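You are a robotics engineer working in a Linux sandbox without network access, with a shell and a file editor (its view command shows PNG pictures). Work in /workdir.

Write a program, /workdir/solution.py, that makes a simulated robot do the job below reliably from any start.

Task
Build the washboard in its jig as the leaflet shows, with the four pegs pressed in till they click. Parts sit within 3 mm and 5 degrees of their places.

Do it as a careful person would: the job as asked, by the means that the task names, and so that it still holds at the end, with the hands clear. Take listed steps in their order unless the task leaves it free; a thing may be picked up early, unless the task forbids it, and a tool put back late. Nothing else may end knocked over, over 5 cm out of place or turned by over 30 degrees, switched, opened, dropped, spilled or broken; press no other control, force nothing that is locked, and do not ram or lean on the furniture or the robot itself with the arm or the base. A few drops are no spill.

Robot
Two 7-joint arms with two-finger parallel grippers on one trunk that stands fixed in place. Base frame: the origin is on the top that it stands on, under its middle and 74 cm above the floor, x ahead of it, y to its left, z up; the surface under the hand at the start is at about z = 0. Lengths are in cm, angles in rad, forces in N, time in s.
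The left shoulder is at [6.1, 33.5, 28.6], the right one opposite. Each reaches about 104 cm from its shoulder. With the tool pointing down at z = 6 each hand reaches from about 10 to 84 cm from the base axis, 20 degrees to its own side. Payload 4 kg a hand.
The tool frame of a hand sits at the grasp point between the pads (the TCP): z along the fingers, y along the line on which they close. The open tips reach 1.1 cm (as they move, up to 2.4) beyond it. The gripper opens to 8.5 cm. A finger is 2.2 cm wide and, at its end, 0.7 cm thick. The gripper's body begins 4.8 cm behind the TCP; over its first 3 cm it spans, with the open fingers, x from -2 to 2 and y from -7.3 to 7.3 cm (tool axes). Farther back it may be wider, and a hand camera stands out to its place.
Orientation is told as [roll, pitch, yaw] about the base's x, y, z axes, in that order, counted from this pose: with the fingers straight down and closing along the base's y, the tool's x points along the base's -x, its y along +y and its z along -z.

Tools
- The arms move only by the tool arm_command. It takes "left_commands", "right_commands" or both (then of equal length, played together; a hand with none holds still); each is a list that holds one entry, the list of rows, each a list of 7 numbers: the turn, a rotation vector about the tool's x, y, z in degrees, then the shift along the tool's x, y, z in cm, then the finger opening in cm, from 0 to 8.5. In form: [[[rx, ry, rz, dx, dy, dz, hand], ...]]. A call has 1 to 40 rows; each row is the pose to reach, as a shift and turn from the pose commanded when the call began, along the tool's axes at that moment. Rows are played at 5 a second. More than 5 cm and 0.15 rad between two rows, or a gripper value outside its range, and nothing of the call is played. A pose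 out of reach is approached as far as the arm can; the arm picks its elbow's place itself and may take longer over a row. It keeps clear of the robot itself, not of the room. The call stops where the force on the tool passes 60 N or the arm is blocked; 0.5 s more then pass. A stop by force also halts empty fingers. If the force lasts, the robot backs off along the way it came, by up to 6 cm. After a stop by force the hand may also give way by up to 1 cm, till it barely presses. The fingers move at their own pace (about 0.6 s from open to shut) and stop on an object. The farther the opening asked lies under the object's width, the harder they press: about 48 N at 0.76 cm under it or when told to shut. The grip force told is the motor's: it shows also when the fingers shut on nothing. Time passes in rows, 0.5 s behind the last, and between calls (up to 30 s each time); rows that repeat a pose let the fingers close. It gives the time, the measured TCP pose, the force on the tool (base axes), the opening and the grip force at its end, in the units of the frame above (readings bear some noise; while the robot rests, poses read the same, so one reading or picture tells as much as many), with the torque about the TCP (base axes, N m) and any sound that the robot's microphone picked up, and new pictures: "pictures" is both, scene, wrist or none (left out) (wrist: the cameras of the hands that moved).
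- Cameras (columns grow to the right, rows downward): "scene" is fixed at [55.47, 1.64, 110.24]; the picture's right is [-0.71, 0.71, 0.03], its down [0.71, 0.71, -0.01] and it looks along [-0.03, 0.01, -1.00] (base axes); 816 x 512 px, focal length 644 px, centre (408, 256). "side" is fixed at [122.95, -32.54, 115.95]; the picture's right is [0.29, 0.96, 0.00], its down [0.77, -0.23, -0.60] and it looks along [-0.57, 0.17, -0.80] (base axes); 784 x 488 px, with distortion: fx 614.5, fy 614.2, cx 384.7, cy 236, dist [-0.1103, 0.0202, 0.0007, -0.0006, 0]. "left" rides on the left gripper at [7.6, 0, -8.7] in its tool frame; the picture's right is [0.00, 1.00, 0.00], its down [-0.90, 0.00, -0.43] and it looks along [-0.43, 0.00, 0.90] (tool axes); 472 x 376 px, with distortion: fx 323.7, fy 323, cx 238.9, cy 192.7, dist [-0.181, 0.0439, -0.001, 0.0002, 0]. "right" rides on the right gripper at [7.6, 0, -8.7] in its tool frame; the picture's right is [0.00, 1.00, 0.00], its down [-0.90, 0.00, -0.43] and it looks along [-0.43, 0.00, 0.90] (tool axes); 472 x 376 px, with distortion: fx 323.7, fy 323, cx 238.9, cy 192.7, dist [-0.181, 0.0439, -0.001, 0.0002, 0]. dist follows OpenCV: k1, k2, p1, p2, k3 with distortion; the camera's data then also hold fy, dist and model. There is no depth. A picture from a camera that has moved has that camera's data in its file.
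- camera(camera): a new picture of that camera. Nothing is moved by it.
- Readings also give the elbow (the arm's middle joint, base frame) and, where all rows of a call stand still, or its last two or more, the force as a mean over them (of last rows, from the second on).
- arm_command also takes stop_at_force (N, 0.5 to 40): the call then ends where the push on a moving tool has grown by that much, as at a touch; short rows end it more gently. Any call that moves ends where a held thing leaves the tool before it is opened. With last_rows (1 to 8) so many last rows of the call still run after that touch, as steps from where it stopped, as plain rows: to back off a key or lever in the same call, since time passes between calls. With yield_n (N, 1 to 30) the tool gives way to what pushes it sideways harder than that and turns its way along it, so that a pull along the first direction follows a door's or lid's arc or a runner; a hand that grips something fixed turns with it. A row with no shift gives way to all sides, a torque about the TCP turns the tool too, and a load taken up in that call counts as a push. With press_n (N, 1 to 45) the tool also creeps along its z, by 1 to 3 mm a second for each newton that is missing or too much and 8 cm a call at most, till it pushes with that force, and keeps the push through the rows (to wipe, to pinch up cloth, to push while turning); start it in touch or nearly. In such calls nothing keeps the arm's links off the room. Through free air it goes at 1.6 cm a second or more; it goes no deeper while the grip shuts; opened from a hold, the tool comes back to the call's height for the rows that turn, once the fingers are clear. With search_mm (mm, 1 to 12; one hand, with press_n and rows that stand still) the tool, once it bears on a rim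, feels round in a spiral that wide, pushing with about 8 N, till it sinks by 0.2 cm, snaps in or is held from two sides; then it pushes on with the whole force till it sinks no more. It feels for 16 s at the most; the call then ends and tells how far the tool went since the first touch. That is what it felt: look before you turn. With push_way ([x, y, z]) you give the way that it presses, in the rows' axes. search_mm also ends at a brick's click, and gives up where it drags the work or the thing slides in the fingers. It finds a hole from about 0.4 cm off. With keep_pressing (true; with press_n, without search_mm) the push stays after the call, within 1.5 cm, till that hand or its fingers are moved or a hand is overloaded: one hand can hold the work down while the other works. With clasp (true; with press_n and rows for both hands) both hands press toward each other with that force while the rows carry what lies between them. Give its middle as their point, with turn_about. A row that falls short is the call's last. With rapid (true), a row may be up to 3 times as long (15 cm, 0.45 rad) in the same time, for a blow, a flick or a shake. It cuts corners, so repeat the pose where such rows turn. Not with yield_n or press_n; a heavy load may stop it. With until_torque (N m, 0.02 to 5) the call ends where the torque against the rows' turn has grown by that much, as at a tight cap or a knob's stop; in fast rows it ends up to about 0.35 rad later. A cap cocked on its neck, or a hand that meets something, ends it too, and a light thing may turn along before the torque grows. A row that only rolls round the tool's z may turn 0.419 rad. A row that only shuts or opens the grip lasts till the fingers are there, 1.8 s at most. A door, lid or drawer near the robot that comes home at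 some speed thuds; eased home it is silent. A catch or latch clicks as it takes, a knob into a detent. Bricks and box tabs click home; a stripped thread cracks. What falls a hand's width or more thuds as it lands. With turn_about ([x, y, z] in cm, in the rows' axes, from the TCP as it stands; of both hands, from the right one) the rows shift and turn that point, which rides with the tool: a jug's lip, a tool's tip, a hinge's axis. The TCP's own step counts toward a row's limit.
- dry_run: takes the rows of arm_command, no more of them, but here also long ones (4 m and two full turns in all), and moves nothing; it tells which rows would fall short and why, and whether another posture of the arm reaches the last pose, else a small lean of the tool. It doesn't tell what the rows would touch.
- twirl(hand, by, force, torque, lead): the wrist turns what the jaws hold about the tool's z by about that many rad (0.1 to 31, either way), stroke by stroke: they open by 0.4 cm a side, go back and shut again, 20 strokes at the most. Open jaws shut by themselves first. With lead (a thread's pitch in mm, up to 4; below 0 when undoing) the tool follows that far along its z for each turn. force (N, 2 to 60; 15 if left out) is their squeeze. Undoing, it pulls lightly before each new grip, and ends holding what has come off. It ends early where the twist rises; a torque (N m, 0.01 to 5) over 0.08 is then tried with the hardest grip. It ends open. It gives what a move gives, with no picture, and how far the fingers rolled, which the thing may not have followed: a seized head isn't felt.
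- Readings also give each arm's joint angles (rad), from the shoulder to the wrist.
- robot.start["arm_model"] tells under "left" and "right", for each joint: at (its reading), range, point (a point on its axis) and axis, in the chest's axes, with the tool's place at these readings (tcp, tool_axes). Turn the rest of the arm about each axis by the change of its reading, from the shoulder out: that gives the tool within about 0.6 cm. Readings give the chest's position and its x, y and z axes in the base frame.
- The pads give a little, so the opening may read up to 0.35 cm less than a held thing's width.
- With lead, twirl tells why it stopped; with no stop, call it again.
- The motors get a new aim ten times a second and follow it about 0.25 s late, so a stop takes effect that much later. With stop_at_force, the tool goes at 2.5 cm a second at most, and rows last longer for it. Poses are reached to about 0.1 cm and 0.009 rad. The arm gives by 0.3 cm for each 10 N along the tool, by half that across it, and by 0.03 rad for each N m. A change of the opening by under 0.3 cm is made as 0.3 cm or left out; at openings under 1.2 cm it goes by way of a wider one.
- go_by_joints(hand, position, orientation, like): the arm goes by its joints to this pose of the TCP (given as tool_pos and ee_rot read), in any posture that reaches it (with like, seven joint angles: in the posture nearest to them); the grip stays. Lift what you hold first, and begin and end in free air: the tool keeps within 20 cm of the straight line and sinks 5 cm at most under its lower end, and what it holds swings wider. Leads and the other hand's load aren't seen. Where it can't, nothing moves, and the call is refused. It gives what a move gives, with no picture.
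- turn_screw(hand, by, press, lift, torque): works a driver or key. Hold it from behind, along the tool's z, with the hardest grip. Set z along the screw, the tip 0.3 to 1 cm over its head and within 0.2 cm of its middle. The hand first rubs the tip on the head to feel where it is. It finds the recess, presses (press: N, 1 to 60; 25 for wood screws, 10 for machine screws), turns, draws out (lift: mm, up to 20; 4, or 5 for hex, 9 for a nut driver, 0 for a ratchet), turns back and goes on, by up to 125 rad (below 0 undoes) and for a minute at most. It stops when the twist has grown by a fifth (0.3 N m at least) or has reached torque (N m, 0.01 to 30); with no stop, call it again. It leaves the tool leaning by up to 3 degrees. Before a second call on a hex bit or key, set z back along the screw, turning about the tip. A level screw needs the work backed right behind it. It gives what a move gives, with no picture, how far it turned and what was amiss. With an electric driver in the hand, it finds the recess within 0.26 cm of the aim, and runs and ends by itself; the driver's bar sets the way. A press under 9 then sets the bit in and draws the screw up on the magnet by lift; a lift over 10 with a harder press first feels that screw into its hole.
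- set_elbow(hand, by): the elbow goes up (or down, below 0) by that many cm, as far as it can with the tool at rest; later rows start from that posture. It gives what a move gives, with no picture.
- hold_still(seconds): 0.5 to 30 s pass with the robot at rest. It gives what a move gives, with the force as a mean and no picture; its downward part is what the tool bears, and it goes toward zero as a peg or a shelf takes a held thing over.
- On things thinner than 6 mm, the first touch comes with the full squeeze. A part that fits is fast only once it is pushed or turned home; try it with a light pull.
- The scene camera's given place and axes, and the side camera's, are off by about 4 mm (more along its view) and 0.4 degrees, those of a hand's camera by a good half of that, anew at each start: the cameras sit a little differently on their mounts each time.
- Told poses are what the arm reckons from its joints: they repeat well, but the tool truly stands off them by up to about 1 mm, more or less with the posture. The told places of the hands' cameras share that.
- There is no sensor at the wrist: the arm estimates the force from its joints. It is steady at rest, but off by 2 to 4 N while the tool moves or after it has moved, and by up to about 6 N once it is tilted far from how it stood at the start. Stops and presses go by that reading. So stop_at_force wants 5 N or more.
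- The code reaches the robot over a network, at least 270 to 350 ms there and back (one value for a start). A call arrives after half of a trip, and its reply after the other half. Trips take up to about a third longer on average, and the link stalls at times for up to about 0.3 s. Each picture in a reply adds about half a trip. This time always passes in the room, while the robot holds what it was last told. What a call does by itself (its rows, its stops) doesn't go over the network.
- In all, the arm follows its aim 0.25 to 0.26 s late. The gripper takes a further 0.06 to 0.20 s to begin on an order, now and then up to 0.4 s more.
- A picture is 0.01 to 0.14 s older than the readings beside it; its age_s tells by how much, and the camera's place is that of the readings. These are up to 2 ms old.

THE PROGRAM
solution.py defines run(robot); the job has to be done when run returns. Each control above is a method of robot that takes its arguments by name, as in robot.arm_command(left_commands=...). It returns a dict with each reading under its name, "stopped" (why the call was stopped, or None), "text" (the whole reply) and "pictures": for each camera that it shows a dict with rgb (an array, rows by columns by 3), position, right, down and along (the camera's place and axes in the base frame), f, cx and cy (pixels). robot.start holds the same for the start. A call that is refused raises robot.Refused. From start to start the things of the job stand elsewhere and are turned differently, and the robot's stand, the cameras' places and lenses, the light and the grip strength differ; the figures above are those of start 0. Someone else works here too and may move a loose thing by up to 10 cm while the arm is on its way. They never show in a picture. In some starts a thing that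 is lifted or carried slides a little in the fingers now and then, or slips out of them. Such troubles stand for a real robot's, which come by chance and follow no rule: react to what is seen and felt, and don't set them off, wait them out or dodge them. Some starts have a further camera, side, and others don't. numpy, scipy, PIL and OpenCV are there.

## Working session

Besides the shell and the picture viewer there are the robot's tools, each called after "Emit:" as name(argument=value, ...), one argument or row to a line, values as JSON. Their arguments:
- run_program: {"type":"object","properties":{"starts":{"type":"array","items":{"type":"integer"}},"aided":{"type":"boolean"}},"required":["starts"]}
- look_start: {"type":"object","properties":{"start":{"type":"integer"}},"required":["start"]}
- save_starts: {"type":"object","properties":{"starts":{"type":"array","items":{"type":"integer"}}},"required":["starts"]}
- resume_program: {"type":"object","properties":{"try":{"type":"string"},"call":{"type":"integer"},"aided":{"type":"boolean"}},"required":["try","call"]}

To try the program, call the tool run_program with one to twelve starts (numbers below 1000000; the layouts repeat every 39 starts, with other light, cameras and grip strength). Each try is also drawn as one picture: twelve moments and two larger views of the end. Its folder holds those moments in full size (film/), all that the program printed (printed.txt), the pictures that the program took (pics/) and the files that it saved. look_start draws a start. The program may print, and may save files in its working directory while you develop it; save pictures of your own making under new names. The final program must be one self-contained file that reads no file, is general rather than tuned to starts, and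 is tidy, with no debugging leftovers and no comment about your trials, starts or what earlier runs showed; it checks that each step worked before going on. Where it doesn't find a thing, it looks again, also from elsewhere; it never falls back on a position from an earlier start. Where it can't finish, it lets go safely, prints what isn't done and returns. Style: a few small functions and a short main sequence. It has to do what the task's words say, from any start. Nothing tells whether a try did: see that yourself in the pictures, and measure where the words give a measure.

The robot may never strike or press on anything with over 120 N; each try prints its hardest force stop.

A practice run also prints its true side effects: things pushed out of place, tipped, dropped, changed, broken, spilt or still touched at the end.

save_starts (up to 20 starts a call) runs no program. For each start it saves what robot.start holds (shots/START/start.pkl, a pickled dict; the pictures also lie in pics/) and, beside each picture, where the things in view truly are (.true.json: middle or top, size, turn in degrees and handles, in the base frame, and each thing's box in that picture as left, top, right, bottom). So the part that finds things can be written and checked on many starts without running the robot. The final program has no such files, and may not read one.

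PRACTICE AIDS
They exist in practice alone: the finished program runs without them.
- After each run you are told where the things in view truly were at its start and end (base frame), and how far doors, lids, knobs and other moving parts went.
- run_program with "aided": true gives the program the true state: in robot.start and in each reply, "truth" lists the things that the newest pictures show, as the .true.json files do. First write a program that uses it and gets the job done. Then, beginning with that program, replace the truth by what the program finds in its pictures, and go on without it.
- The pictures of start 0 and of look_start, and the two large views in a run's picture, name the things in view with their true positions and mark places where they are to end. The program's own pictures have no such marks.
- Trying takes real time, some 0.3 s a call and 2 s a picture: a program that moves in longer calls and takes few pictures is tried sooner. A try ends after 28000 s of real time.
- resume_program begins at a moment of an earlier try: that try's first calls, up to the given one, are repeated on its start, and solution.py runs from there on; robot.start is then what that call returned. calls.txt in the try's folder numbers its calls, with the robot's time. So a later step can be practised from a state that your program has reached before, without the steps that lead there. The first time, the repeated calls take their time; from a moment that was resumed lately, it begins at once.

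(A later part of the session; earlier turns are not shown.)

```bash
cd /workdir && cat src/40_arm.py src/50_find.py
```

```text
# ---------------------------------------------------------------- arms

DOWN = frame(axes=np.diag([-1.0, 1.0, -1.0]))   # the tool at roll, pitch and yaw 0
OPEN = 8.5
CARRY = 8.0                                     # loads go this high over the table, in case they slide in the fingers


def tip_reach(opening):
    """How far the finger tips reach beyond the TCP."""
    return np.interp(opening, [0, 2.5, 4.5, 6.5, 8.5], [2.4, 2.33, 2.12, 1.72, 1.1])


def finger_boxes(opening):
    """What the fingers hide from the hand's camera, in the tool's frame."""
    tip, half = tip_reach(opening), opening / 2
    return [box((0, side * y, z), size) for side in (-1, 1) for y, z, size in (
        (half + 0.35, tip - 1.9, (1.15, 0.45, 2.0)), (half + 1.0, tip - 2.3, (0.95, 0.45, 1.8)),
        (half + 1.9, tip - 5.6, (1.9, 1.9, 2.1)))]


def hand_balls(opening):
    """Balls (x, y, z, radius) that stand for the fingers and for the rest of the hand, in the tool's frame."""
    tip, half = tip_reach(opening), opening / 2
    finger = [(x, half + y, tip - z, 0.04) for x in np.linspace(-1.1, 1.1, 5)
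              for y, z in ((0, 0), (0.7, 0), (0, 0.7), (1.3, 0.7), (0, 1.5), (1.3, 1.5))]
    finger += [(x, half + 0.65, tip - z, 0.7) for x in (-0.5, 0.5) for z in (2.2, 3.2)]
    finger += [(x, y, z, 1.0) for x in (-0.8, 0.8) for y, z in (
        (half + 1.0, tip - 4.5), (half + 2.2, tip - 4.8), (3.2 + 0.7 * half, tip - 6.5), (5.4 + 0.25 * half, -6.8))]
    body = [(0, 0, -6.9, 2.1), (-4.2, 0, -10, 2.6), (8, 0, -10, 2.5), (6, -2.5, -15, 3), (6, 2.5, -15, 3)]
    body += [(0, 0, -z, 4.3 if z < 20 else 5.5) for z in (11, 15, 19, 23, 27, 31)]
    return np.r_[finger, np.multiply(finger, [1, -1, 1, 1])], np.array(body)


class Arm:
    """One arm: its readings, its reach and its plain moves."""

    def __init__(self, robot, hand):
        self.robot, self.hand, self.reply = robot, hand, robot.start
        self.aim, self.opening = self.pose, OPEN
        self.camera = inv(self.pose) @ View(robot.start["pictures"][hand]).told
        self.mount = np.eye(4)               # the camera's true pose in its told one
        self.load, self.hold = None, None    # what is in the hand, and its pose in the tool's frame
        model = robot.start["arm_model"][hand]
        shoulder, elbow, wrist = np.array(model["point"])[[1, 3, 5]]
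        self.shoulder = shoulder + robot.start["chest position"]
        self.lengths = norm(elbow - shoulder), norm(wrist - elbow), norm(model["tcp"] - wrist)
        self.signs, turned = [], np.eye(3)
        for axis, angle in zip(model["axis"], model["at"]):
            straight = turned.T @ axis
            self.signs.append(np.sign(straight.sum()))
            turned = turned @ turn(*straight * angle)[:3, :3]

    def reading(self, name):
        return self.reply[f"{self.hand}_{name}"]

    @property
    def pose(self):
        return frame(self.reading("tool_pos"), Rotation.from_euler("xyz", self.reading("ee_rot")).as_matrix()) @ DOWN

    @property
    def gap(self):
        return self.reading("finger_gap")

    def posture(self, poses):
        """For an array of tool poses, with the elbow up: joint angles, elbow, wrist, and room left in the joints."""
        upper, fore, hand = self.lengths
        wrist = poses[:, :3, 3] - hand * poses[:, :3, 2]
        out = wrist - self.shoulder
        span, bearing = norm(out, axis=1), np.arctan2(out[:, 1], out[:, 0])
        bend = np.arccos(np.clip((span ** 2 - upper ** 2 - fore ** 2) / (2 * upper * fore), -1, 1))
        lean = np.arccos(out[:, 2] / span) - np.arctan2(fore * np.sin(bend), upper + fore * np.cos(bend))
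        elbow = self.shoulder + Rotation.from_euler("ZY", np.c_[bearing, lean]).apply(upper * UP)
        rest = Rotation.from_euler("ZY", np.c_[bearing, lean + bend]).inv().as_matrix() @ poses[:, :3, :3]
        roll, flex = np.arctan2(rest[:, 1, 2], rest[:, 0, 2]), np.arccos(np.clip(rest[:, 2, 2], -1, 1))
        spin = np.arctan2(-rest[:, 2, 1], rest[:, 2, 0])
        room = np.min([(upper + fore - 0.9 - span) / 10, (span - 30) / 10, 1.9 - np.abs(roll),
                       flex - 0.35, 1.97 - flex, 2.8 - np.abs(spin)], axis=0)
        return np.c_[bearing, lean, 0 * lean, bend, roll, flex, spin] * self.signs, elbow, wrist, room

    def drawn_in(self, poses):
        """The poses, with those beyond the arm's reach moved level toward the shoulder."""
        upper, fore, hand = self.lengths
        out = poses[:, :3, 3] - hand * poses[:, :3, 2] - self.shoulder
        radius = norm(out[:, :2], axis=1)
        limit = np.sqrt(np.maximum((upper + fore - 1.0) ** 2 - out[:, 2] ** 2, 1)) - 0.6 * np.maximum(out[:, 2] - 27, 0)
        poses = poses.copy()
        poses[:, :2, 3] -= out[:, :2] * np.maximum(0, 1 - limit / radius)[:, None]
        return poses

    def raised(self, pose, by):
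        return self.drawn_in((shift(z=by) @ pose)[None])[0]

    def clearance(self, poses, opening, boxes, carried=np.zeros((0, 3))):
        """For an array of tool poses: how near hand, arm and carried points come to the boxes."""
        _, elbow, wrist, _ = self.posture(poses)
        links = np.stack([elbow + (end - elbow) * k for end in (wrist, self.shoulder) for k in (0.2, 0.4, 0.6, 0.8)], 1)
        free = gaps(links, 5, boxes)
        for balls in filter(len, (*hand_balls(opening), np.pad(carried, ((0, 0), (0, 1))))):
            centres = balls[:, :3] @ poses[:, :3, :3].transpose(0, 2, 1) + poses[:, None, :3, 3]
            free = np.minimum(free, gaps(centres, balls[:, 3], boxes))
        return free

    def play(self, poses, **options):
        """Run through the poses; True if nothing stopped the arm."""
        for first in range(0, len(poses), 24):
            changes = [untwist(inv(self.aim) @ pose) for pose in poses[first:first + 24]]
            rows = [[*np.degrees(six[3:]).tolist(), *six[:3].tolist(), min(float(self.opening), OPEN)] for six in changes]
            self.reply = self.robot.arm_command(**{f"{self.hand}_commands": [rows]}, **options)
            done = not self.reply["stopped"] and "out of reach" not in self.reply["text"]
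            self.aim = poses[first:first + 24][-1] if done and "press_n" not in options else self.pose
            if self.load:
                self.load.pose = self.pose @ self.hold
                if self.gap < min(0.7, WIDTHS[self.load.kind] / 2):
                    lost, self.load = self.load, None
                    raise Stuck(f"the {lost.kind} slipped out of the hand")
            if not done:
                return False
        return True

    def arrive(self, poses):
        """Run through poses in free air, and learn from where the arm ends how its aim lies."""
        if not self.play([*poses, poses[-1]]):
            raise Stuck(f"the {self.hand} arm was stopped on its way: {self.reply['stopped'] or 'out of reach'}")
        error = untwist(inv(self.aim) @ self.pose)
        self.aim = self.aim @ twist(error * (1 if norm(error[:3]) > 0.2 else 0.4))

    def go(self, pose, step=2.5):
        self.arrive(line(self.aim, pose, step))

    def load_boxes(self):
        return placed(self.hold, self.load.shape.boxes) if self.load else []

    def way_to(self, pose, boxes):
        return route(self, self.aim, pose, boxes, max(self.gap, self.opening), self.load_boxes())

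    def travel(self, pose, boxes):
        poses = self.way_to(pose, boxes)
        if poses is None:
            raise Stuck(f"the {self.hand} arm has no free way")
        self.arrive(poses)

    def feel(self, pose, force, step=0.12):
        """Move gently to the pose; True if it met no such force."""
        return self.play(line(self.aim, pose, step), stop_at_force=force)

    def settle(self, pose, tips):
        """Hover at the pose, with the tips (points in the tool's frame) as exactly over their places as may be.

        The arm leaves out very small steps, so each correction is made by way of a larger one.
        """
        places, aim = apply(pose, tips), pose
        about = frame(places.mean(0))
        levers = np.cross(UP, places - places.mean(0))
        for tolerance in np.linspace(0.02, 0.05, 7):
            if not self.play([*line(self.aim, about @ level(0, 0, 0.5, 0.03) @ inv(about) @ aim, 2), aim, aim]):
                raise Stuck(f"the {self.hand} arm was stopped over its place")
            miss = (places - apply(self.pose, tips)) * [1, 1, 0]
            if norm(miss, axis=1).max() < tolerance:
                return
            yaw = np.sum(levers * miss) / (np.sum(levers ** 2) + 20)
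            aim = about @ level(*0.7 * miss.mean(0), 0.7 * yaw) @ inv(about) @ aim

    def set_opening(self, opening):
        self.opening = opening
        self.play([self.aim] * 3)

    def go_by_joints(self, pose):
        angles = Rotation.from_matrix((pose @ DOWN)[:3, :3]).as_euler("xyz")
        self.reply = self.robot.go_by_joints(hand=self.hand, position=pose[:3, 3].tolist(), orientation=angles.tolist(),
                                             like=self.posture(pose[None])[0][0].tolist())
        self.aim = self.pose

    def look(self, at_load=False):
        picture = self.robot.camera(camera=self.hand)["pictures"][self.hand]
        tool = View(picture).told @ inv(self.camera)
        in_front = [*finger_boxes(self.gap), *([] if at_load else self.load_boxes())]
        return View(picture, self.mount, tool, placed(tool, in_front))

    def looking_at(self, point, axes, away):
        """The tool pose with these axes that has the point in the middle of the picture, so far away."""
        camera = frame(axes=axes[:3, :3]) @ self.camera
        return frame(point - away * camera[:3, 2] - camera[:3, 3], axes[:3, :3])


def lean_and_yaw(pose):
    lean = swing(-UP, pose[:3, 2])
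    return lean, heading(turn(*-lean) @ pose @ DOWN)


def arch(start, end, height, winding):
    """Poses that rise to a height, cross over while they turn the given way round, and come down."""
    (lean, yaw), (end_lean, end_yaw) = lean_and_yaw(start), lean_and_yaw(end)
    spin = wrap(end_yaw - yaw) + 2 * np.pi * winding
    top, end_top = shift(z=height - start[2, 3]) @ start, shift(z=height - end[2, 3]) @ end
    count = int(max(distance(top, end_top) / 2.5, (abs(spin) + norm(end_lean - lean)) / 0.13)) + 1
    across = [frame(top[:3, 3] + k * (end_top - top)[:3, 3]) @ turn(*lean + k * (end_lean - lean))
              @ turn(z=yaw + k * spin) @ DOWN for k in np.linspace(0, 1, count + 1)[1:]]
    return np.array([*line(start, top, 2.5), *across, *line(end_top, end, 2.5)])


def route(arm, start, end, boxes, opening, load=()):
    """A free way from one tool pose to another, as low as may be; None if there is none.

    load is the boxes of what the hand carries, in the tool's frame.
    """
    carried = box_points(load)
    lowest = max(start[2, 3], end[2, 3])
    if len(carried) and norm((end - start)[:2, 3]) > 9:
        lowest = max(lowest, start[2, 3] + CARRY - apply(start, carried)[:, 2].min())
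    spin = wrap(lean_and_yaw(end)[1] - lean_and_yaw(start)[1])
    for margin, height, winding in product((1.5, 0.5), np.arange(lowest, max(lowest, 42) + 1, 3), (0, -np.sign(spin))):
        poses = arm.drawn_in(arch(start, end, height, winding))
        poses[-1] = end
        if arm.posture(poses)[3].min() < min(0, arm.posture(start[None])[3][0]) - 0.1:
            continue
        from_ends = np.minimum(*(norm(poses[:, :3, 3] - pose[:3, 3], axis=1) for pose in (start, end)))
        if np.all(arm.clearance(poses, opening, boxes, carried) > np.minimum(margin, 0.25 * from_ends - 0.3)):
            return [pose for a, b in zip([start, *poses], poses) for pose in line(a, b, 4.5, 0.14)]
    return None


# ---------------------------------------------------------------- finding things

WHOLE_TABLE = (45, -5), (40, 50)                # its middle and half its size
CELL = 1 / 3                                    # of the maps that things are looked for in
DARK, RED, GREY, PALE = (-1, 0, 0), (1, -1, 0), (-1, 0, 1), (-1, 1, 0)   # weights of log red, green and blue


def ring(inner, outer, z, counts, x=0.0, y=0.0):
    """Pairs of points, one on an inner and one on an outer rectangle."""
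    pairs = []
    for side in (-1, 1):
        pairs += [((x + k, y + side * inner[1], z), (x + k, y + side * outer[1], z))
                  for k in np.linspace(-inner[0], inner[0], counts[0] + 2)[1:-1]]
        pairs += [((x + side * inner[0], y + k, z), (x + side * outer[0], y + k, z))
                  for k in np.linspace(-inner[1], inner[1], counts[1] + 2)[1:-1]]
    return pairs


def cue(tint, contrast, share, *pairs):
    """In each pair of points the first has more of the tint, by about the contrast, in this share of the views."""
    return tint, contrast, share, np.concatenate(pairs).astype(float)


LABELS = [((x, 3, 1), (x, -3, 1)) for x in (-16.8, -16, -15.2, -14.4, 14.8, 15.6, 16.4, 17.2)]
LOOKS = {   # for each kind: the height of its frame, how many turns to try, and its cues
    "jig": (0, 180, cue(DARK, 0.5, 0.5, ring((18.2, 3.2), (19.8, 4.8), 0.5, (10, 4)), LABELS)),
    "leg": (1.8, 240, cue(DARK, 0.9, 0.5, *(ring((0.2, 0.25), (1.15, 1.2), 2.8, (1, 1), x) for x in MORTISES))),
    "head board": (7.3, 72, cue(RED, 0.4, 0.5, *(ring((2.4, 0), (3.8, 2.5), z, (3, 1)) for z in (5, 9, 13)))),
    "leaflet": (0, 90, cue(GREY, 0.4, 0.8, ring((19.5, 8.2), (22.5, 11.2), 0, (8, 4)),
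                           *(ring((19.5, 0), (23, 6), z, (counts, 1), y=z / 2 - 9.4) for z, counts in ((8, 0), (16, 0), (24, 6))))),
    "ribbed panel": (7.3, 72, cue(GREY, 0.3, 0.8, *(ring((5.5, 0), (7, 2.5), z, (4, 1)) for z in (5, 9, 13)))),
    "rail": (9.4, 1, cue(DARK, 0.7, 0.6, ring((0, 0), (0.55, 0.55), 17.8, (1, 1))),
             cue(RED, 0.15, 0.9, *(ring((0.3, 0.3), (2.6, 2.6), z, (1, 1)) for z in (5, 10, 15)))),
    "rail tray": (0, 120, cue(PALE, 0.1, 0.5, ring((5.9, 11.4), (7.1, 12.6), 0.6, (6, 10)))),
    "leg tray": (0, 120, cue(PALE, 0.1, 0.5, ring((17.9, 5.4), (19.1, 6.6), 0.6, (14, 5)))),
}


def tint_map(views, tinted, points, share):
    """The tint that a share of the views has at a grid of points; NaN where none shows them."""
    layers = np.sort([sample(image, view.pixels(points)) for view, image in zip(views, tinted)], axis=0)
    rank = np.maximum(np.isfinite(layers).sum(0, keepdims=True) - 1, 0) * (1 - share)
    return np.mean([np.take_along_axis(layers, k.astype(int), 0)[0] for k in (rank, rank + 0.5)], axis=0)


def scan(views, looks, middle, half, known, count):
    """The level poses in a rectangle of the table that best have these looks, with their scores from 0 to 1."""
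    height, turns, *cues = looks
    yaws = np.arange(turns) * 2 * np.pi / turns
    corner, (rows, columns) = np.subtract(middle, half), (int(2 * size / CELL) for size in half)
    scores = np.zeros((turns, rows, columns), np.float32)
    for tint, contrast, share, pairs in cues:
        margin = int(norm(pairs[..., :2], axis=-1).max() / CELL) + 2
        ground = corner + CELL * (np.dstack(np.indices((rows + 2 * margin, columns + 2 * margin))) - margin)
        tinted = [view.tinted(tint, known) / contrast for view in views]
        for z in np.unique(pairs[..., 2]):
            plane = tint_map(views, tinted, np.dstack([ground, np.full(ground.shape[:2], z)]), share)
            for yaw, score in zip(yaws, scores):
                for ends in np.rint(apply(turn(z=yaw), pairs[pairs[:, 0, 2] == z])[..., :2] / CELL).astype(int) + margin:
                    more, less = (plane[i:i + rows, j:j + columns] for i, j in ends)
                    score += np.fmin(np.fmax(more - less, 0), 1) / (len(pairs) * len(cues))
    best = scores.max(0)
    peaks = sorted(np.argwhere(best == cv2.dilate(best, np.ones((9, 9)))).tolist(), key=lambda peak: -best[tuple(peak)])
    return [(level(*corner + CELL * np.array([i, j]), height, yaws[scores[:, i, j].argmax()]), best[i, j])
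            for i, j in peaks[:count]]


SWAYS = [(0, y + 6.5 * lean, 0, lean, 0, yaw)
         for y, lean, yaw in product((-1.2, 0, 1.2), (-0.04, 0.04), (-0.15, 0, 0.15))]
TRIES = {   # for each kind: the least merit of a find, and the changes of a pose to start a fit from
    "jig": (0.25, []), "leg": (0.4, [(0, 0, -0.3, -0.25, 0, 0), (0, 0, -0.3, 0.25, 0, 0), (0, 0, -0.8, 0, 0, 0)]),
    "rail tray": (0.18, []), "leg tray": (0.15, []), "leaflet": (0.15, [(0, y, 0, 0, 0, 0) for y in (-1.5, 1.5)]),
    "rail": (0.22, [(0, 0, 0, 0, 0, k * np.pi / 6) for k in range(1, 6)]),
    "head board": (0.25, SWAYS), "ribbed panel": (0.18, [*SWAYS, (0.87, 0, 0, 0, 0, 0), (-0.87, 0, 0, 0, 0, 0)]),
}


def best_fit(views, kind, pose, boxes):
    """The best of the fits that start at the pose and around it."""
    things = [Thing(kind, pose @ twist(np.array(change, float))) for change in (np.zeros(6), *TRIES[kind][1])]
    return max((fit(views, thing, thing.spread, boxes) for thing in things), key=lambda result: result[1])


def dark_spots(views, known):
    """Places on the table where the head of a peg may be, the likeliest first."""
    spots = []
    for z in (0.9, 1.8, 2.8):
        looks = z, 1, cue(DARK, 0.8, 0.6, ring((0.45, 0.45), (1.9, 1.9), z, (2, 2)))
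        spots += scan(views, looks, *WHOLE_TABLE, known, 12)
    return [pose[:3, 3] for pose, score in sorted(spots, key=lambda spot: -spot[1]) if score > 0.3]


def upright_frame(pose):
    """The same peg's pose with its y axis level, and set plumb if it nearly is."""
    axis = pose[:3, 2]
    slant = np.arccos(np.clip(axis[2], -1, 1))
    if min(slant, np.pi - slant) < 0.15:
        slant = np.pi * round(slant / np.pi)
    head = apply(pose, PEG_HALF / 2 * UP)
    return frame(head) @ turn(z=np.arctan2(axis[1], axis[0])) @ turn(y=slant) @ shift(z=-PEG_HALF / 2)


def peg_at(views, head, boxes):
    """The pose of a peg whose head is near this point, and how well the pictures bear it out."""
    slants = [turn(z=yaw) @ turn(y=np.pi / 2) for yaw in np.arange(12) * np.pi / 6] + [np.eye(4), turn(y=np.pi)]
    pose, support = frame(head) @ shift(z=-PEG_HALF / 2), 0
    for _ in range(2):
        head = frame(apply(pose, PEG_HALF / 2 * UP))
        pegs = [Thing("peg", head @ slant @ shift(z=-PEG_HALF / 2)) for slant in slants]
        fits = [fit(views, peg, peg.spread, boxes, reaches=(12, 6, 3, 2)) for peg in pegs]
        pose, support = max([(pose, support), *fits], key=lambda result: result[1])
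    return upright_frame(pose), support


def find(views, kind, middle, half, known):
    """The things of a kind in a rectangle of the table, the surest first."""
    finds = []
    for rough, score in scan(views, LOOKS[kind], middle, half, known, 10):
        pose, support = best_fit(views, kind, rough, known)
        finds.append((score * support, Thing(kind, pose)))
    things = []
    for merit, thing in sorted(finds, key=lambda pair: -pair[0]):
        if merit > TRIES[kind][0] and all(distance(thing.pose, other.pose) > 2.2 for other in things):
            things.append(thing)
    return things
```

```bash
cd /workdir && cat src/60_bench.py src/70_work.py src/80_pegs.py src/90_main.py
```

```text
# ---------------------------------------------------------------- the bench

TABLE = box((50, 0, -10), (200, 200, 10))
COUNTS = {"leg": 2, "rail": 4, "peg": 4}           # of all other kinds there is one
LOOKOUTS = ((42, 36, 40, -1.57, 0), (66, 28, 36, np.pi, 0.45), (62, 10, 36, np.pi, 0.3), (46, 8, 38, 1.4, 0),
            (30, 20, 40, np.pi, 0))                # x, y, z, yaw and tilt of the left tool; the right one mirrors them
IN_HAND = np.array([0.4, 0.06, 0.4, 0.01, 0.05, 0.01])   # how far a load may have moved, along and about the tool's axes
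BORNE_OUT = 0.4                                    # the least support of a measurement


class Bench:
    """The arms and all that is known of the things on the table."""

    def __init__(self, robot):
        self.robot = robot
        self.arms = [Arm(robot, "left"), Arm(robot, "right")]
        self.things = []

    def all(self, kind, built=None):
        return [thing for thing in self.things if thing.kind == kind and built in (None, thing.built)]

    def boxes(self, *but):
        but = [*but, *(arm.load for arm in self.arms)]
        return [one for thing in self.things if thing not in but for one in thing.boxes()]

    def solids(self, arm, *but):
        """What the arm has to keep clear of, once the other one is at rest."""
        other, = (self.lookout(one, 0) for one in self.arms if one is not arm)
        return [TABLE, box(other[:3, 3] + 20 * UP, (8, 6, 22)), *self.boxes(*but)]

    @staticmethod
    def lookout(arm, number, aside=0.0):
        """A pose high over the table; the first is where the arm rests."""
        x, y, z, yaw, tilt = LOOKOUTS[number]
        side = np.sign(arm.shoulder[1])
        return level(x - 4 * aside, side * (y + 6 * aside), z, side * (yaw + 0.4 * aside)) @ DOWN @ turn(y=tilt)

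    def wake(self):
        """Raise both arms and bring them to rest in the posture that all later moves start from."""
        for arm in self.arms:
            calibrate(arm, [], [])
            arm.play(line(arm.aim, arm.raised(arm.aim, 38 - arm.aim[2, 3]), 3))
        for arm in self.arms:
            arm.go_by_joints(self.lookout(arm, 0))
            arm.go(self.lookout(arm, 0))

    def rest(self, arm):
        if distance(arm.aim, self.lookout(arm, 0)) > 1:
            arm.travel(self.lookout(arm, 0), self.solids(arm))

    def travel(self, arm, pose):
        """Take the arm to the pose clear of everything, with the other arm out of the way."""
        for other in self.arms:
            if other is not arm:
                self.rest(other)
        arm.travel(pose, self.solids(arm))

    def views_from(self, arm, poses):
        """Pictures from the poses, or from higher up where something is near; some may be out of reach."""
        views = []
        for pose in poses:
            tries = np.array([arm.raised(pose, by) for by in (0, 3, 6, 10)])
            free = arm.clearance(tries, max(arm.gap, arm.opening), self.solids(arm), box_points(arm.load_boxes())) > 1.2
            if free.any() and arm.way_to(tries[free][0], self.solids(arm)):
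                self.travel(arm, tries[free][0])
                views.append(arm.look())
        return views

    def missing(self, kind):
        return COUNTS.get(kind, 1) - len(self.all(kind))

    def search(self, views, kind):
        """Add the things of a kind that are still missing, as far as the pictures show them."""
        near = [(thing.pose[:2, 3], (15, 15)) for thing in self.all("head board", False) if kind == "ribbed panel"]
        for region in (*near, WHOLE_TABLE):
            if self.missing(kind):
                self.things += find(views, kind, *region, self.boxes())[:self.missing(kind)]

    def survey(self, kinds):
        """Look the table over, again from other places if need be, till the things of these kinds are found."""
        for aside in (0, 1, -0.5):
            seen = {arm: self.views_from(arm, [self.lookout(arm, k, aside) for k in range(len(LOOKOUTS))])
                    for arm in self.arms}
            self.things = [thing for thing in self.things if thing.built or thing.kind not in kinds
                           or self.measure(sum(seen.values(), []), thing)]
            for kind in kinds:
                self.search(sum(seen.values(), []), kind)
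                if kind in ("leg", "rail") and not self.all(kind, True):
                    for arm, views in seen.items():
                        calibrate(arm, views, [*self.all("leg"), *self.all("rail"), *self.all("jig")])
            if not any(map(self.missing, kinds)):
                break
        return sum(seen.values(), [])

    def measure(self, views, thing, spread=None, pivot=None):
        """Correct the pose of a thing that has hardly moved; True if the pictures bear it out."""
        pose, support = refit(views, thing, thing.spread if spread is None else spread, self.boxes(thing), pivot)
        if support > BORNE_OUT:
            thing.pose = pose
        return support > BORNE_OUT

    def measure_load(self, arm, freedom=1.0):
        """Correct how the load sits in the hand; True if a picture bears it out."""
        view = arm.look(at_load=True)
        arm.load.pose = view.tool @ arm.hold
        pivot = level(*apply(view.tool, (0, 0, 1.8)), heading(view.tool @ turn(z=np.pi / 2)) - np.pi / 2)
        spread = IN_HAND * freedom * [0.2 if arm.load.kind == "peg" else 1, 1, 1, 1, 1, 1]
        far = {"rail": 5.0, "peg": 0.5}.get(arm.load.kind, 2.0) * spread[2] / IN_HAND[2]
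        slides = [(0, 0, -by, 0, 0, 0) for by in np.arange(0.4, far, 0.4)]
        pose, support = refit([view], arm.load, spread, self.boxes(), pivot, slides)
        if support > BORNE_OUT:
            arm.load.pose, arm.hold = pose, inv(view.tool) @ pose
        return support > BORNE_OUT


# ---------------------------------------------------------------- moving a part

SPARE = 1.2                                        # how much wider than a part the fingers are beside it
EITHER_WAY = [np.eye(4), turn(z=np.pi)]
AROUND = [turn(z=yaw) for yaw in np.arange(24) * np.pi / 12]
FEET = {"leg": 1.0, "rail": RAIL_END, "peg": PEG_HALF, **dict.fromkeys(BOARDS, BOARD_HALF_HEIGHT)}   # below the origin


class Seat:
    """A place for a part.

    supports are the things that bear it, and where() gives its pose on them; turns fit as well as
    that pose. It goes in by depth, and meets the supports at spots along its x.
    """

    def __init__(self, kind, supports, where, turns, depth, spots=(0,)):
        self.kind, self.supports, self.where, self.turns, self.depth = kind, supports, where, turns, depth
        self.spots = spots
        self.feet = np.array([(x, 0, -FEET[kind]) for x in spots])


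def peg_grasps():
    """The head between the finger tips, with the hand at any slant to the peg."""
    for slant, spin, depth, side in product(np.radians([0, 30, 45, 60, 75, 90, 135]), np.arange(24) * np.pi / 12,
                                            (0.3, 0.45, 0.7), (-0.3, 0, 0.3)):
        for way in EITHER_WAY[:1 + (slant > 0)]:
            tips = shift(z=PEG_HALF / 2) @ turn(z=spin) @ turn(y=slant) @ DOWN @ shift(side, z=depth)
            yield tips @ way, 0.3 * min(slant, 0.5) + 0.5 * (0.7 - depth) + 0.2 * abs(side)


def grasps(kind):
    """Ways to take a part: tool poses in its frame, and what speaks against each."""
    if kind == "peg":
        ways = list(peg_grasps())
    elif kind == "leg":
        ways = [(shift(x, z=z) @ way @ DOWN @ turn(y=tilt), 0.1 * abs(x) + z + 0.6 + abs(tilt)) for x, z, way, tilt in
                product((0, -2, 2, -4, 4), (-0.6, -0.3, 0), EITHER_WAY, (0, -0.25, 0.25, -0.5, 0.5))]
    else:
        z = RAIL_END - 5.6 if kind == "rail" else BOARD_HALF_HEIGHT - 3.4
        ways = [(shift(z=z) @ way @ DOWN @ turn(y=tilt), abs(tilt)) for way in EITHER_WAY for tilt in (0, -0.25, 0.25)]
    tips, costs = map(np.array, zip(*ways))
    return tips @ shift(z=-tip_reach(WIDTHS[kind])), costs


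def strain(bench, arm, part, poses, rise):
    """For tool poses at a part: below 0 if the arm is easy there and that much higher, infinite if it cannot be there."""
    room = np.minimum(arm.posture(poses)[3], arm.posture(shift(z=rise) @ poses)[3])
    free, able = np.zeros(len(poses)), (room > 0) & (poses[:, 2, 2] < 0.05)
    if able.any():
        free[able] = arm.clearance(poses[able], WIDTHS[part.kind] + SPARE, bench.solids(arm, part))
    return np.where(free > 0.05, -np.minimum(room, 0.5) - np.minimum(free, 0.2), np.inf)


def plan(bench, parts, seat):
    """The best part for the seat, with the arm, the grasp and the turn in the seat; None if there is no way."""
    holds, costs = grasps(seat.kind)
    goals = seat.where() @ np.array(seat.turns)
    best, least = None, np.inf
    for part, arm in product(parts, bench.arms):
        taking = costs + strain(bench, arm, part, part.pose @ holds, 4)
        for k in np.argsort(taking)[:np.isfinite(taking).sum()]:
            if taking[k] - 0.7 >= least:
                break
            total = taking[k] + strain(bench, arm, part, goals @ holds[k], seat.depth + 1)
            if seat.kind == "rail":
                foot = apply(seat.where(), [(x, 0, -4.5) for x in (-1.3, 1.3)])
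                total += [hidden(eye + 2 * UP, foot, bench.boxes(part)).mean() for eye in (goals @ holds[k] @ arm.camera)[:, :3, 3]]
            ends = shift(z=4) @ part.pose @ holds[k], shift(z=seat.depth + 1) @ goals[total.argmin()] @ holds[k]
            if total.min() < least and route(arm, *ends, bench.solids(arm, part), WIDTHS[part.kind],
                                             placed(inv(holds[k]), part.shape.boxes)):
                best, least = (part, arm, holds[k], seat.turns[total.argmin()]), total.min()
    return best


def look_over(bench, arm, pose, height):
    """Two pictures from above a tool pose, one from each side."""
    across = pose[:3, 1] * [1, 1, 0] / norm(pose[:2, 1])
    sides = [arm.raised(frame(side * across) @ pose, height) for side in (-4, 4)]
    return bench.views_from(arm, sorted(sides, key=lambda side: distance(side, arm.aim)))


def look_around(bench, point, arms, away=17):
    """Close pictures of a point from three sides."""
    options = []
    for arm in arms:
        poses = np.array([arm.looking_at(point, way @ DOWN, away) for way in AROUND])
        room = np.where(arm.clearance(poses, OPEN, bench.solids(arm)) > 1, arm.posture(poses)[3], -1)
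        options.append((np.minimum(room, 0.5).sum(), arm, poses[room > 0]))
    _, arm, poses = max(options, key=lambda option: option[0])
    if len(poses) < 3:
        return look_around(bench, point, bench.arms, away + 6) if away < 30 else []
    poses = poses[np.argsort(arm.posture(poses)[0][:, 6])]
    arm.opening = OPEN
    return bench.views_from(arm, poses[[int(len(poses) * share) for share in (0.2, 0.5, 0.8)]])


def look_at_seat(bench, arm, seat, tool):
    """Pictures of the spots of a seat, which the load is to reach at this tool pose."""
    height = seat.depth + (5 if seat.kind == "rail" else 3)
    if len(seat.supports) < 2:
        return look_over(bench, arm, tool, height)
    spots = sorted(apply(seat.where(), seat.feet), key=lambda spot: norm(spot - arm.aim[:3, 3]))
    shifts = [(spot - apply(tool, (4, 0, 0))) * [1, 1, 0] for spot in spots]
    return [view for by in shifts for view in look_over(bench, arm, frame(by) @ tool, height)]


def look_at_part(bench, arm, part, grasp):
    """Measure a loose part from near."""
    if part.kind == "peg":
        head = apply(part.pose, PEG_HALF / 2 * UP)
        pose, support = peg_at(look_around(bench, head, [arm]), head, bench.boxes(part))
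    else:
        arm.opening = 6.5
        pose, support = best_fit(look_over(bench, arm, part.pose @ grasp, 9), part.kind, part.pose, bench.boxes(part))
    if support < BORNE_OUT:
        raise Stuck(f"the {part.kind} is not where it was")
    part.pose = pose


def approach(bench, seat, parts):
    """Choose one of the parts for the seat, and go and measure it; gives the plan for it, if there is one."""
    choice = plan(bench, parts, seat)
    if choice:
        part, arm, grasp, _ = choice
        look_at_part(bench, arm, part, grasp)
        return plan(bench, [part], seat)


def pick(bench, part, arm, grasp):
    """Close the fingers on the part and lift it clear of its holder."""
    width, take = WIDTHS[part.kind], part.pose @ grasp
    arm.opening = width + SPARE
    bench.travel(arm, arm.raised(take, 3 if part.kind == "peg" else 7))
    if not bench.measure([arm.look()], part, (0.5, 0.5, 0.003, 0.001, 0.001, 0.03), frame(part.pose[:3, 3])):
        raise Stuck(f"the {part.kind} is not where it was")
    take = part.pose @ grasp
    if not arm.feel(take, 10, step=0.4):
        raise Stuck(f"the fingers met something beside the {part.kind}")
    arm.set_opening(0)
    if abs(arm.gap - width + 0.1) > 0.3:
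        raise Stuck(f"the fingers missed the {part.kind}")
    square = untwist(inv(arm.pose) @ take) * [1, 0, 1, 0, 1, 0]     # the pads centre the part and set it square
    arm.load, arm.hold, part.source = part, twist(square) @ inv(grasp), part.pose
    bench.measure_load(arm, (2, 1, 0.05, 1, 0.05, 1))
    low = arm.aim, part.pose[2, 3]
    if not (arm.feel(shift(z=4) @ arm.aim, 30, step=0.5) and bench.measure_load(arm) and part.pose[2, 3] > low[1] + 3):
        arm.feel(low[0], 8, step=0.3)
        release(arm)
        raise Stuck(f"the {part.kind} did not come up with the hand")


def check_load(bench, arm):
    if not bench.measure_load(arm):
        raise Stuck(f"the {arm.load.kind} has turned in the hand")


def height_in(seat, arm):
    """How far the load is above its place, at the foot where it is highest."""
    return (apply(arm.pose @ arm.hold, seat.feet) - apply(seat.where(), seat.feet))[:, 2].max()


def lower(bench, arm, seat, height, force, step):
    """Feel straight down till the load is at this height above its place; True if it got there."""
    arm.feel(shift(z=height - 0.1 - height_in(seat, arm)) @ arm.aim, force, step)
    bench.measure_load(arm)
    return height_in(seat, arm) < height + 0.25


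def pecks(seat, ring):
    """Small changes of a seat's pose to try in turn: none, then those on a ring."""
    pitch = ring * (0.06 if seat.kind == "peg" else 0.1)
    shifts = [shift(pitch * np.cos(angle), pitch * np.sin(angle)) for angle in np.linspace(0, 2 * np.pi, 4 * ring + 3)[1:]]
    turns = [turn(z=side * 2 * pitch / np.ptp(seat.spots)) for side in (-1, 1) if len(seat.spots) > 1]
    return [np.eye(4), *turns, *shifts] if ring else [np.eye(4)] * 2


def insert(bench, arm, seat, way):
    """Lower the load into its seat; if it catches, lift it and try again, later on a little to one side."""
    def tool(height, peck=np.eye(4)):
        return shift(z=height) @ seat.where() @ peck @ way @ inv(arm.hold)

    entry = max(0, seat.depth - (2.5 if seat.kind in BOARDS else 0.5))
    for ring in (0, 1, 2):
        views = look_at_seat(bench, arm, seat, tool(0))
        if not all([bench.measure(views, support) for support in seat.supports]):
            raise Stuck(f"what is to bear the {seat.kind} is not where it was")
        check_load(bench, arm)
        bench.travel(arm, tool(seat.depth + 0.8))
        check_load(bench, arm)
        for peck in pecks(seat, ring):
            arm.settle(tool(seat.depth + 0.25, peck), apply(arm.hold, seat.feet))
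            if lower(bench, arm, seat, entry, 8, 0.1) and (not entry or lower(bench, arm, seat, 0, 18, 0.3)):
                return
            arm.go(shift(z=seat.depth + 0.8 - height_in(seat, arm)) @ arm.aim, step=1)
    raise Stuck(f"the {seat.kind} does not go into its place")


def release(arm):
    part, arm.load = arm.load, None
    arm.set_opening(WIDTHS[part.kind] + SPARE)
    arm.go(shift(z=6) @ arm.aim)


def put_back(bench, arm):
    """Set the load down where it was taken."""
    part = arm.load
    try:
        insert(bench, arm, Seat(part.kind, [], lambda: part.source, [], 2.5 if part.kind != "leg" else 0.5), np.eye(4))
    except Stuck:
        if arm.load:
            arm.feel(shift(z=-box_points(part.boxes())[:, 2].min()) @ arm.aim, 6, step=0.3)
    release(arm)


def put_in(bench, seat):
    """Bring a loose part into the seat and see that it sits."""
    choice = approach(bench, seat, bench.all(seat.kind, False))
    if not choice:
        raise Stuck(f"there is no {seat.kind} that a hand can take to its place")
    part, arm, grasp, way = choice
    pick(bench, part, arm, grasp)
    insert(bench, arm, seat, way)
    release(arm)
    part.pose, arm.opening = seat.where(), 6.5
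    views = look_over(bench, arm, arm.aim, 3)
    seen = bench.measure(views, part, (0.05 if part.kind in BOARDS else 0.3, 0.3, 0.2, 0.01, 0.01, 0.05))
    off = untwist(inv(seat.where()) @ part.pose)
    if not seen or norm(off[:3]) > 0.3 or norm(off[3:]) > 0.09:
        raise Stuck(f"the {part.kind} does not sit in its place")
    part.pose, part.built = seat.where() @ level(*off[:2], 0, off[5]), True
# ---------------------------------------------------------------- pegs

STARTED = 0.6                                      # how far the fingers put a peg into its hole


def find_pegs(bench):
    """Look for the loose pegs from above, and then at each from near."""
    views = bench.survey(("rail tray", "leg tray"))
    for tray in bench.all("rail tray"):
        if apply(inv(tray.pose), bench.rack)[0] > 0:
            tray.pose = tray.pose @ turn(z=np.pi)
    looked = []
    for spot in dark_spots(views, bench.boxes(*bench.all("rail tray"), *bench.all("leg tray"))):
        if bench.missing("peg") and all(norm(spot - other) > 1.8 for other in looked):
            pose, support = peg_at(look_around(bench, spot, bench.arms), spot, bench.boxes())
            looked.append(spot)
            if support > 0.55:
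                bench.things.append(Thing("peg", pose))
                looked.append(apply(pose, PEG_HALF / 2 * UP))


def in_hole(hole):
    return Seat("peg", [hole], lambda: hole.pose @ shift(z=PEG_HALF - STARTED), AROUND, STARTED)


def on_tray(tray):
    """A peg lying in the middle of an empty tray."""
    turns = [yaw @ turn(y=np.pi / 2) @ spin for yaw, spin in product(AROUND[::3], AROUND)]
    return Seat("peg", [tray], lambda: tray.pose @ shift(z=TRAY_TOP + PEG_HEAD), turns, 0)


def lay_out(bench):
    """Lay a peg that no hand can take to its hole on the leg tray, where it can be taken from any side."""
    seat = on_tray(*bench.all("leg tray"))
    choice = approach(bench, seat, bench.all("peg", False))
    if not choice:
        raise Stuck("there is no peg that a hand can take")
    peg, arm, grasp, way = choice
    pick(bench, peg, arm, grasp)
    goal = seat.where() @ way @ inv(arm.hold)
    bench.travel(arm, shift(z=2) @ goal)
    arm.feel(goal, 6)
    release(arm)


def press(bench, peg):
    """Press a peg home with the shut fingers."""
    top = apply(peg.pose, PEG_HALF * UP)
    poses = frame(top + (tip_reach(0) + 1) * UP) @ np.array(AROUND) @ DOWN
    arm = min(bench.arms, key=lambda one: distance(one.aim, peg.pose))
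    room = np.minimum(arm.posture(poses)[3], 0.5) - 0.1 * norm(poses[:, :3, 0] - arm.aim[:3, 0], axis=1)
    above = poses[room.argmax()]
    arm.opening = 0
    bench.travel(arm, shift(z=2) @ above)
    arm.go(above)
    arm.feel(shift(z=-2.5) @ above, 6)
    for force in (10, 18, 26, 34, 45):
        arm.play([arm.aim] * 10, press_n=force)
    arm.go(shift(z=4) @ above)


def put_peg(bench, hole):
    seat = in_hole(hole)
    for _ in range(3):
        choice = approach(bench, seat, bench.all("peg", False))
        if choice:
            break
        lay_out(bench)
    else:
        raise Stuck("there is no peg that a hand can take to its place")
    peg, arm, grasp, way = choice
    pick(bench, peg, arm, grasp)
    insert(bench, arm, seat, way)
    release(arm)
    press(bench, peg)
    peg.pose, peg.built = hole.pose @ shift(z=0.1), True
    bench.measure(look_around(bench, apply(peg.pose, PEG_HALF / 2 * UP), [arm]), peg, (0.3, 0.3, 0.3, 0.01, 0.01, 0.001))


# ---------------------------------------------------------------- the job

WOOD = ("leg", "jig", "head board", "leaflet", "rail", "ribbed panel")


def in_jig(jig):
    return Seat("leg", [jig], lambda: jig.pose @ shift(z=JIG_TOP + 1), [np.eye(4)], 1.2, (-15, 15))


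def in_mortise(leg, x):
    return Seat("rail", [leg], lambda: leg.pose @ shift(x, z=1 + RAIL_BODY), EITHER_WAY, RAIL_END - RAIL_BODY)


def lined_up(things, spots, z):
    """The level pose, z higher than the things, whose x axis best has them at these spots."""
    places = np.array([thing.pose[:3, 3] for thing in things])
    along = (spots - np.mean(spots)) @ places
    return level(*places.mean(0) + z * UP, np.arctan2(along[1], along[0])) @ shift(-np.mean(spots))


def in_grooves(kind, rails):
    spots = np.array([-0.5, 0.5]) * distance(rails[0].pose, rails[1].pose)
    return Seat(kind, rails, lambda: lined_up(rails, spots, BOARD_HALF_HEIGHT - RAIL_BODY), EITHER_WAY,
                RAIL_BODY + RAIL_END, spots)


def on_tenons(holes):
    depth = RAIL_END - RAIL_BODY
    return Seat("leg", holes, lambda: lined_up(holes, MORTISES, 1 - depth), [np.eye(4)], depth, MORTISES)


def build(bench):
    """Do those steps of the leaflet that are still to do."""
    if not bench.all("leg", True):
        put_in(bench, in_jig(*bench.all("jig")))
    leg = min(bench.all("leg", True), key=lambda one: one.pose[2, 3])
    for x in MORTISES[len(bench.all("rail", True)):]:
        put_in(bench, in_mortise(leg, x))
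    rails = sorted(bench.all("rail"), key=lambda rail: (inv(leg.pose) @ rail.pose)[0, 3])
    for kind, pair in zip(BOARDS, (rails[:2], rails[2:])):
        if not bench.all(kind, True):
            put_in(bench, in_grooves(kind, pair))
    holes = [Thing("hole", rail.pose @ shift(z=RAIL_END)) for rail in rails]
    if bench.all("leg", False):
        put_in(bench, on_tenons(holes))
    if not bench.all("peg", False):
        find_pegs(bench)
    for hole in holes[len(bench.all("peg", True)):]:
        put_peg(bench, hole)


def back_off(bench):
    """Put back what a hand holds, and bring both arms to rest."""
    for arm in bench.arms:
        if arm.load:
            put_back(bench, arm)
        if distance(arm.aim, bench.lookout(arm, 0)) > 1:
            arm.opening = max(arm.gap, arm.opening)
            arm.play(line(arm.aim, arm.raised(arm.aim, max(0, 30 - arm.aim[2, 3])), 2))
            bench.rest(arm)


def run(robot):
    bench = Bench(robot)
    bench.wake()
    for _ in range(4):
        try:
            bench.things = [thing for thing in bench.things if thing.built or thing.kind != "peg"]
            bench.survey(WOOD)
            if any(map(bench.missing, WOOD)):
                raise Stuck(f"not found: {[kind for kind in WOOD if bench.missing(kind)]}")
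            if not bench.all("rail", True):
                bench.rack = np.mean([rail.pose[:3, 3] for rail in bench.all("rail")], axis=0)
            build(bench)
            break
        except Stuck as trouble:
            print(trouble)
            back_off(bench)
    back_off(bench)
```

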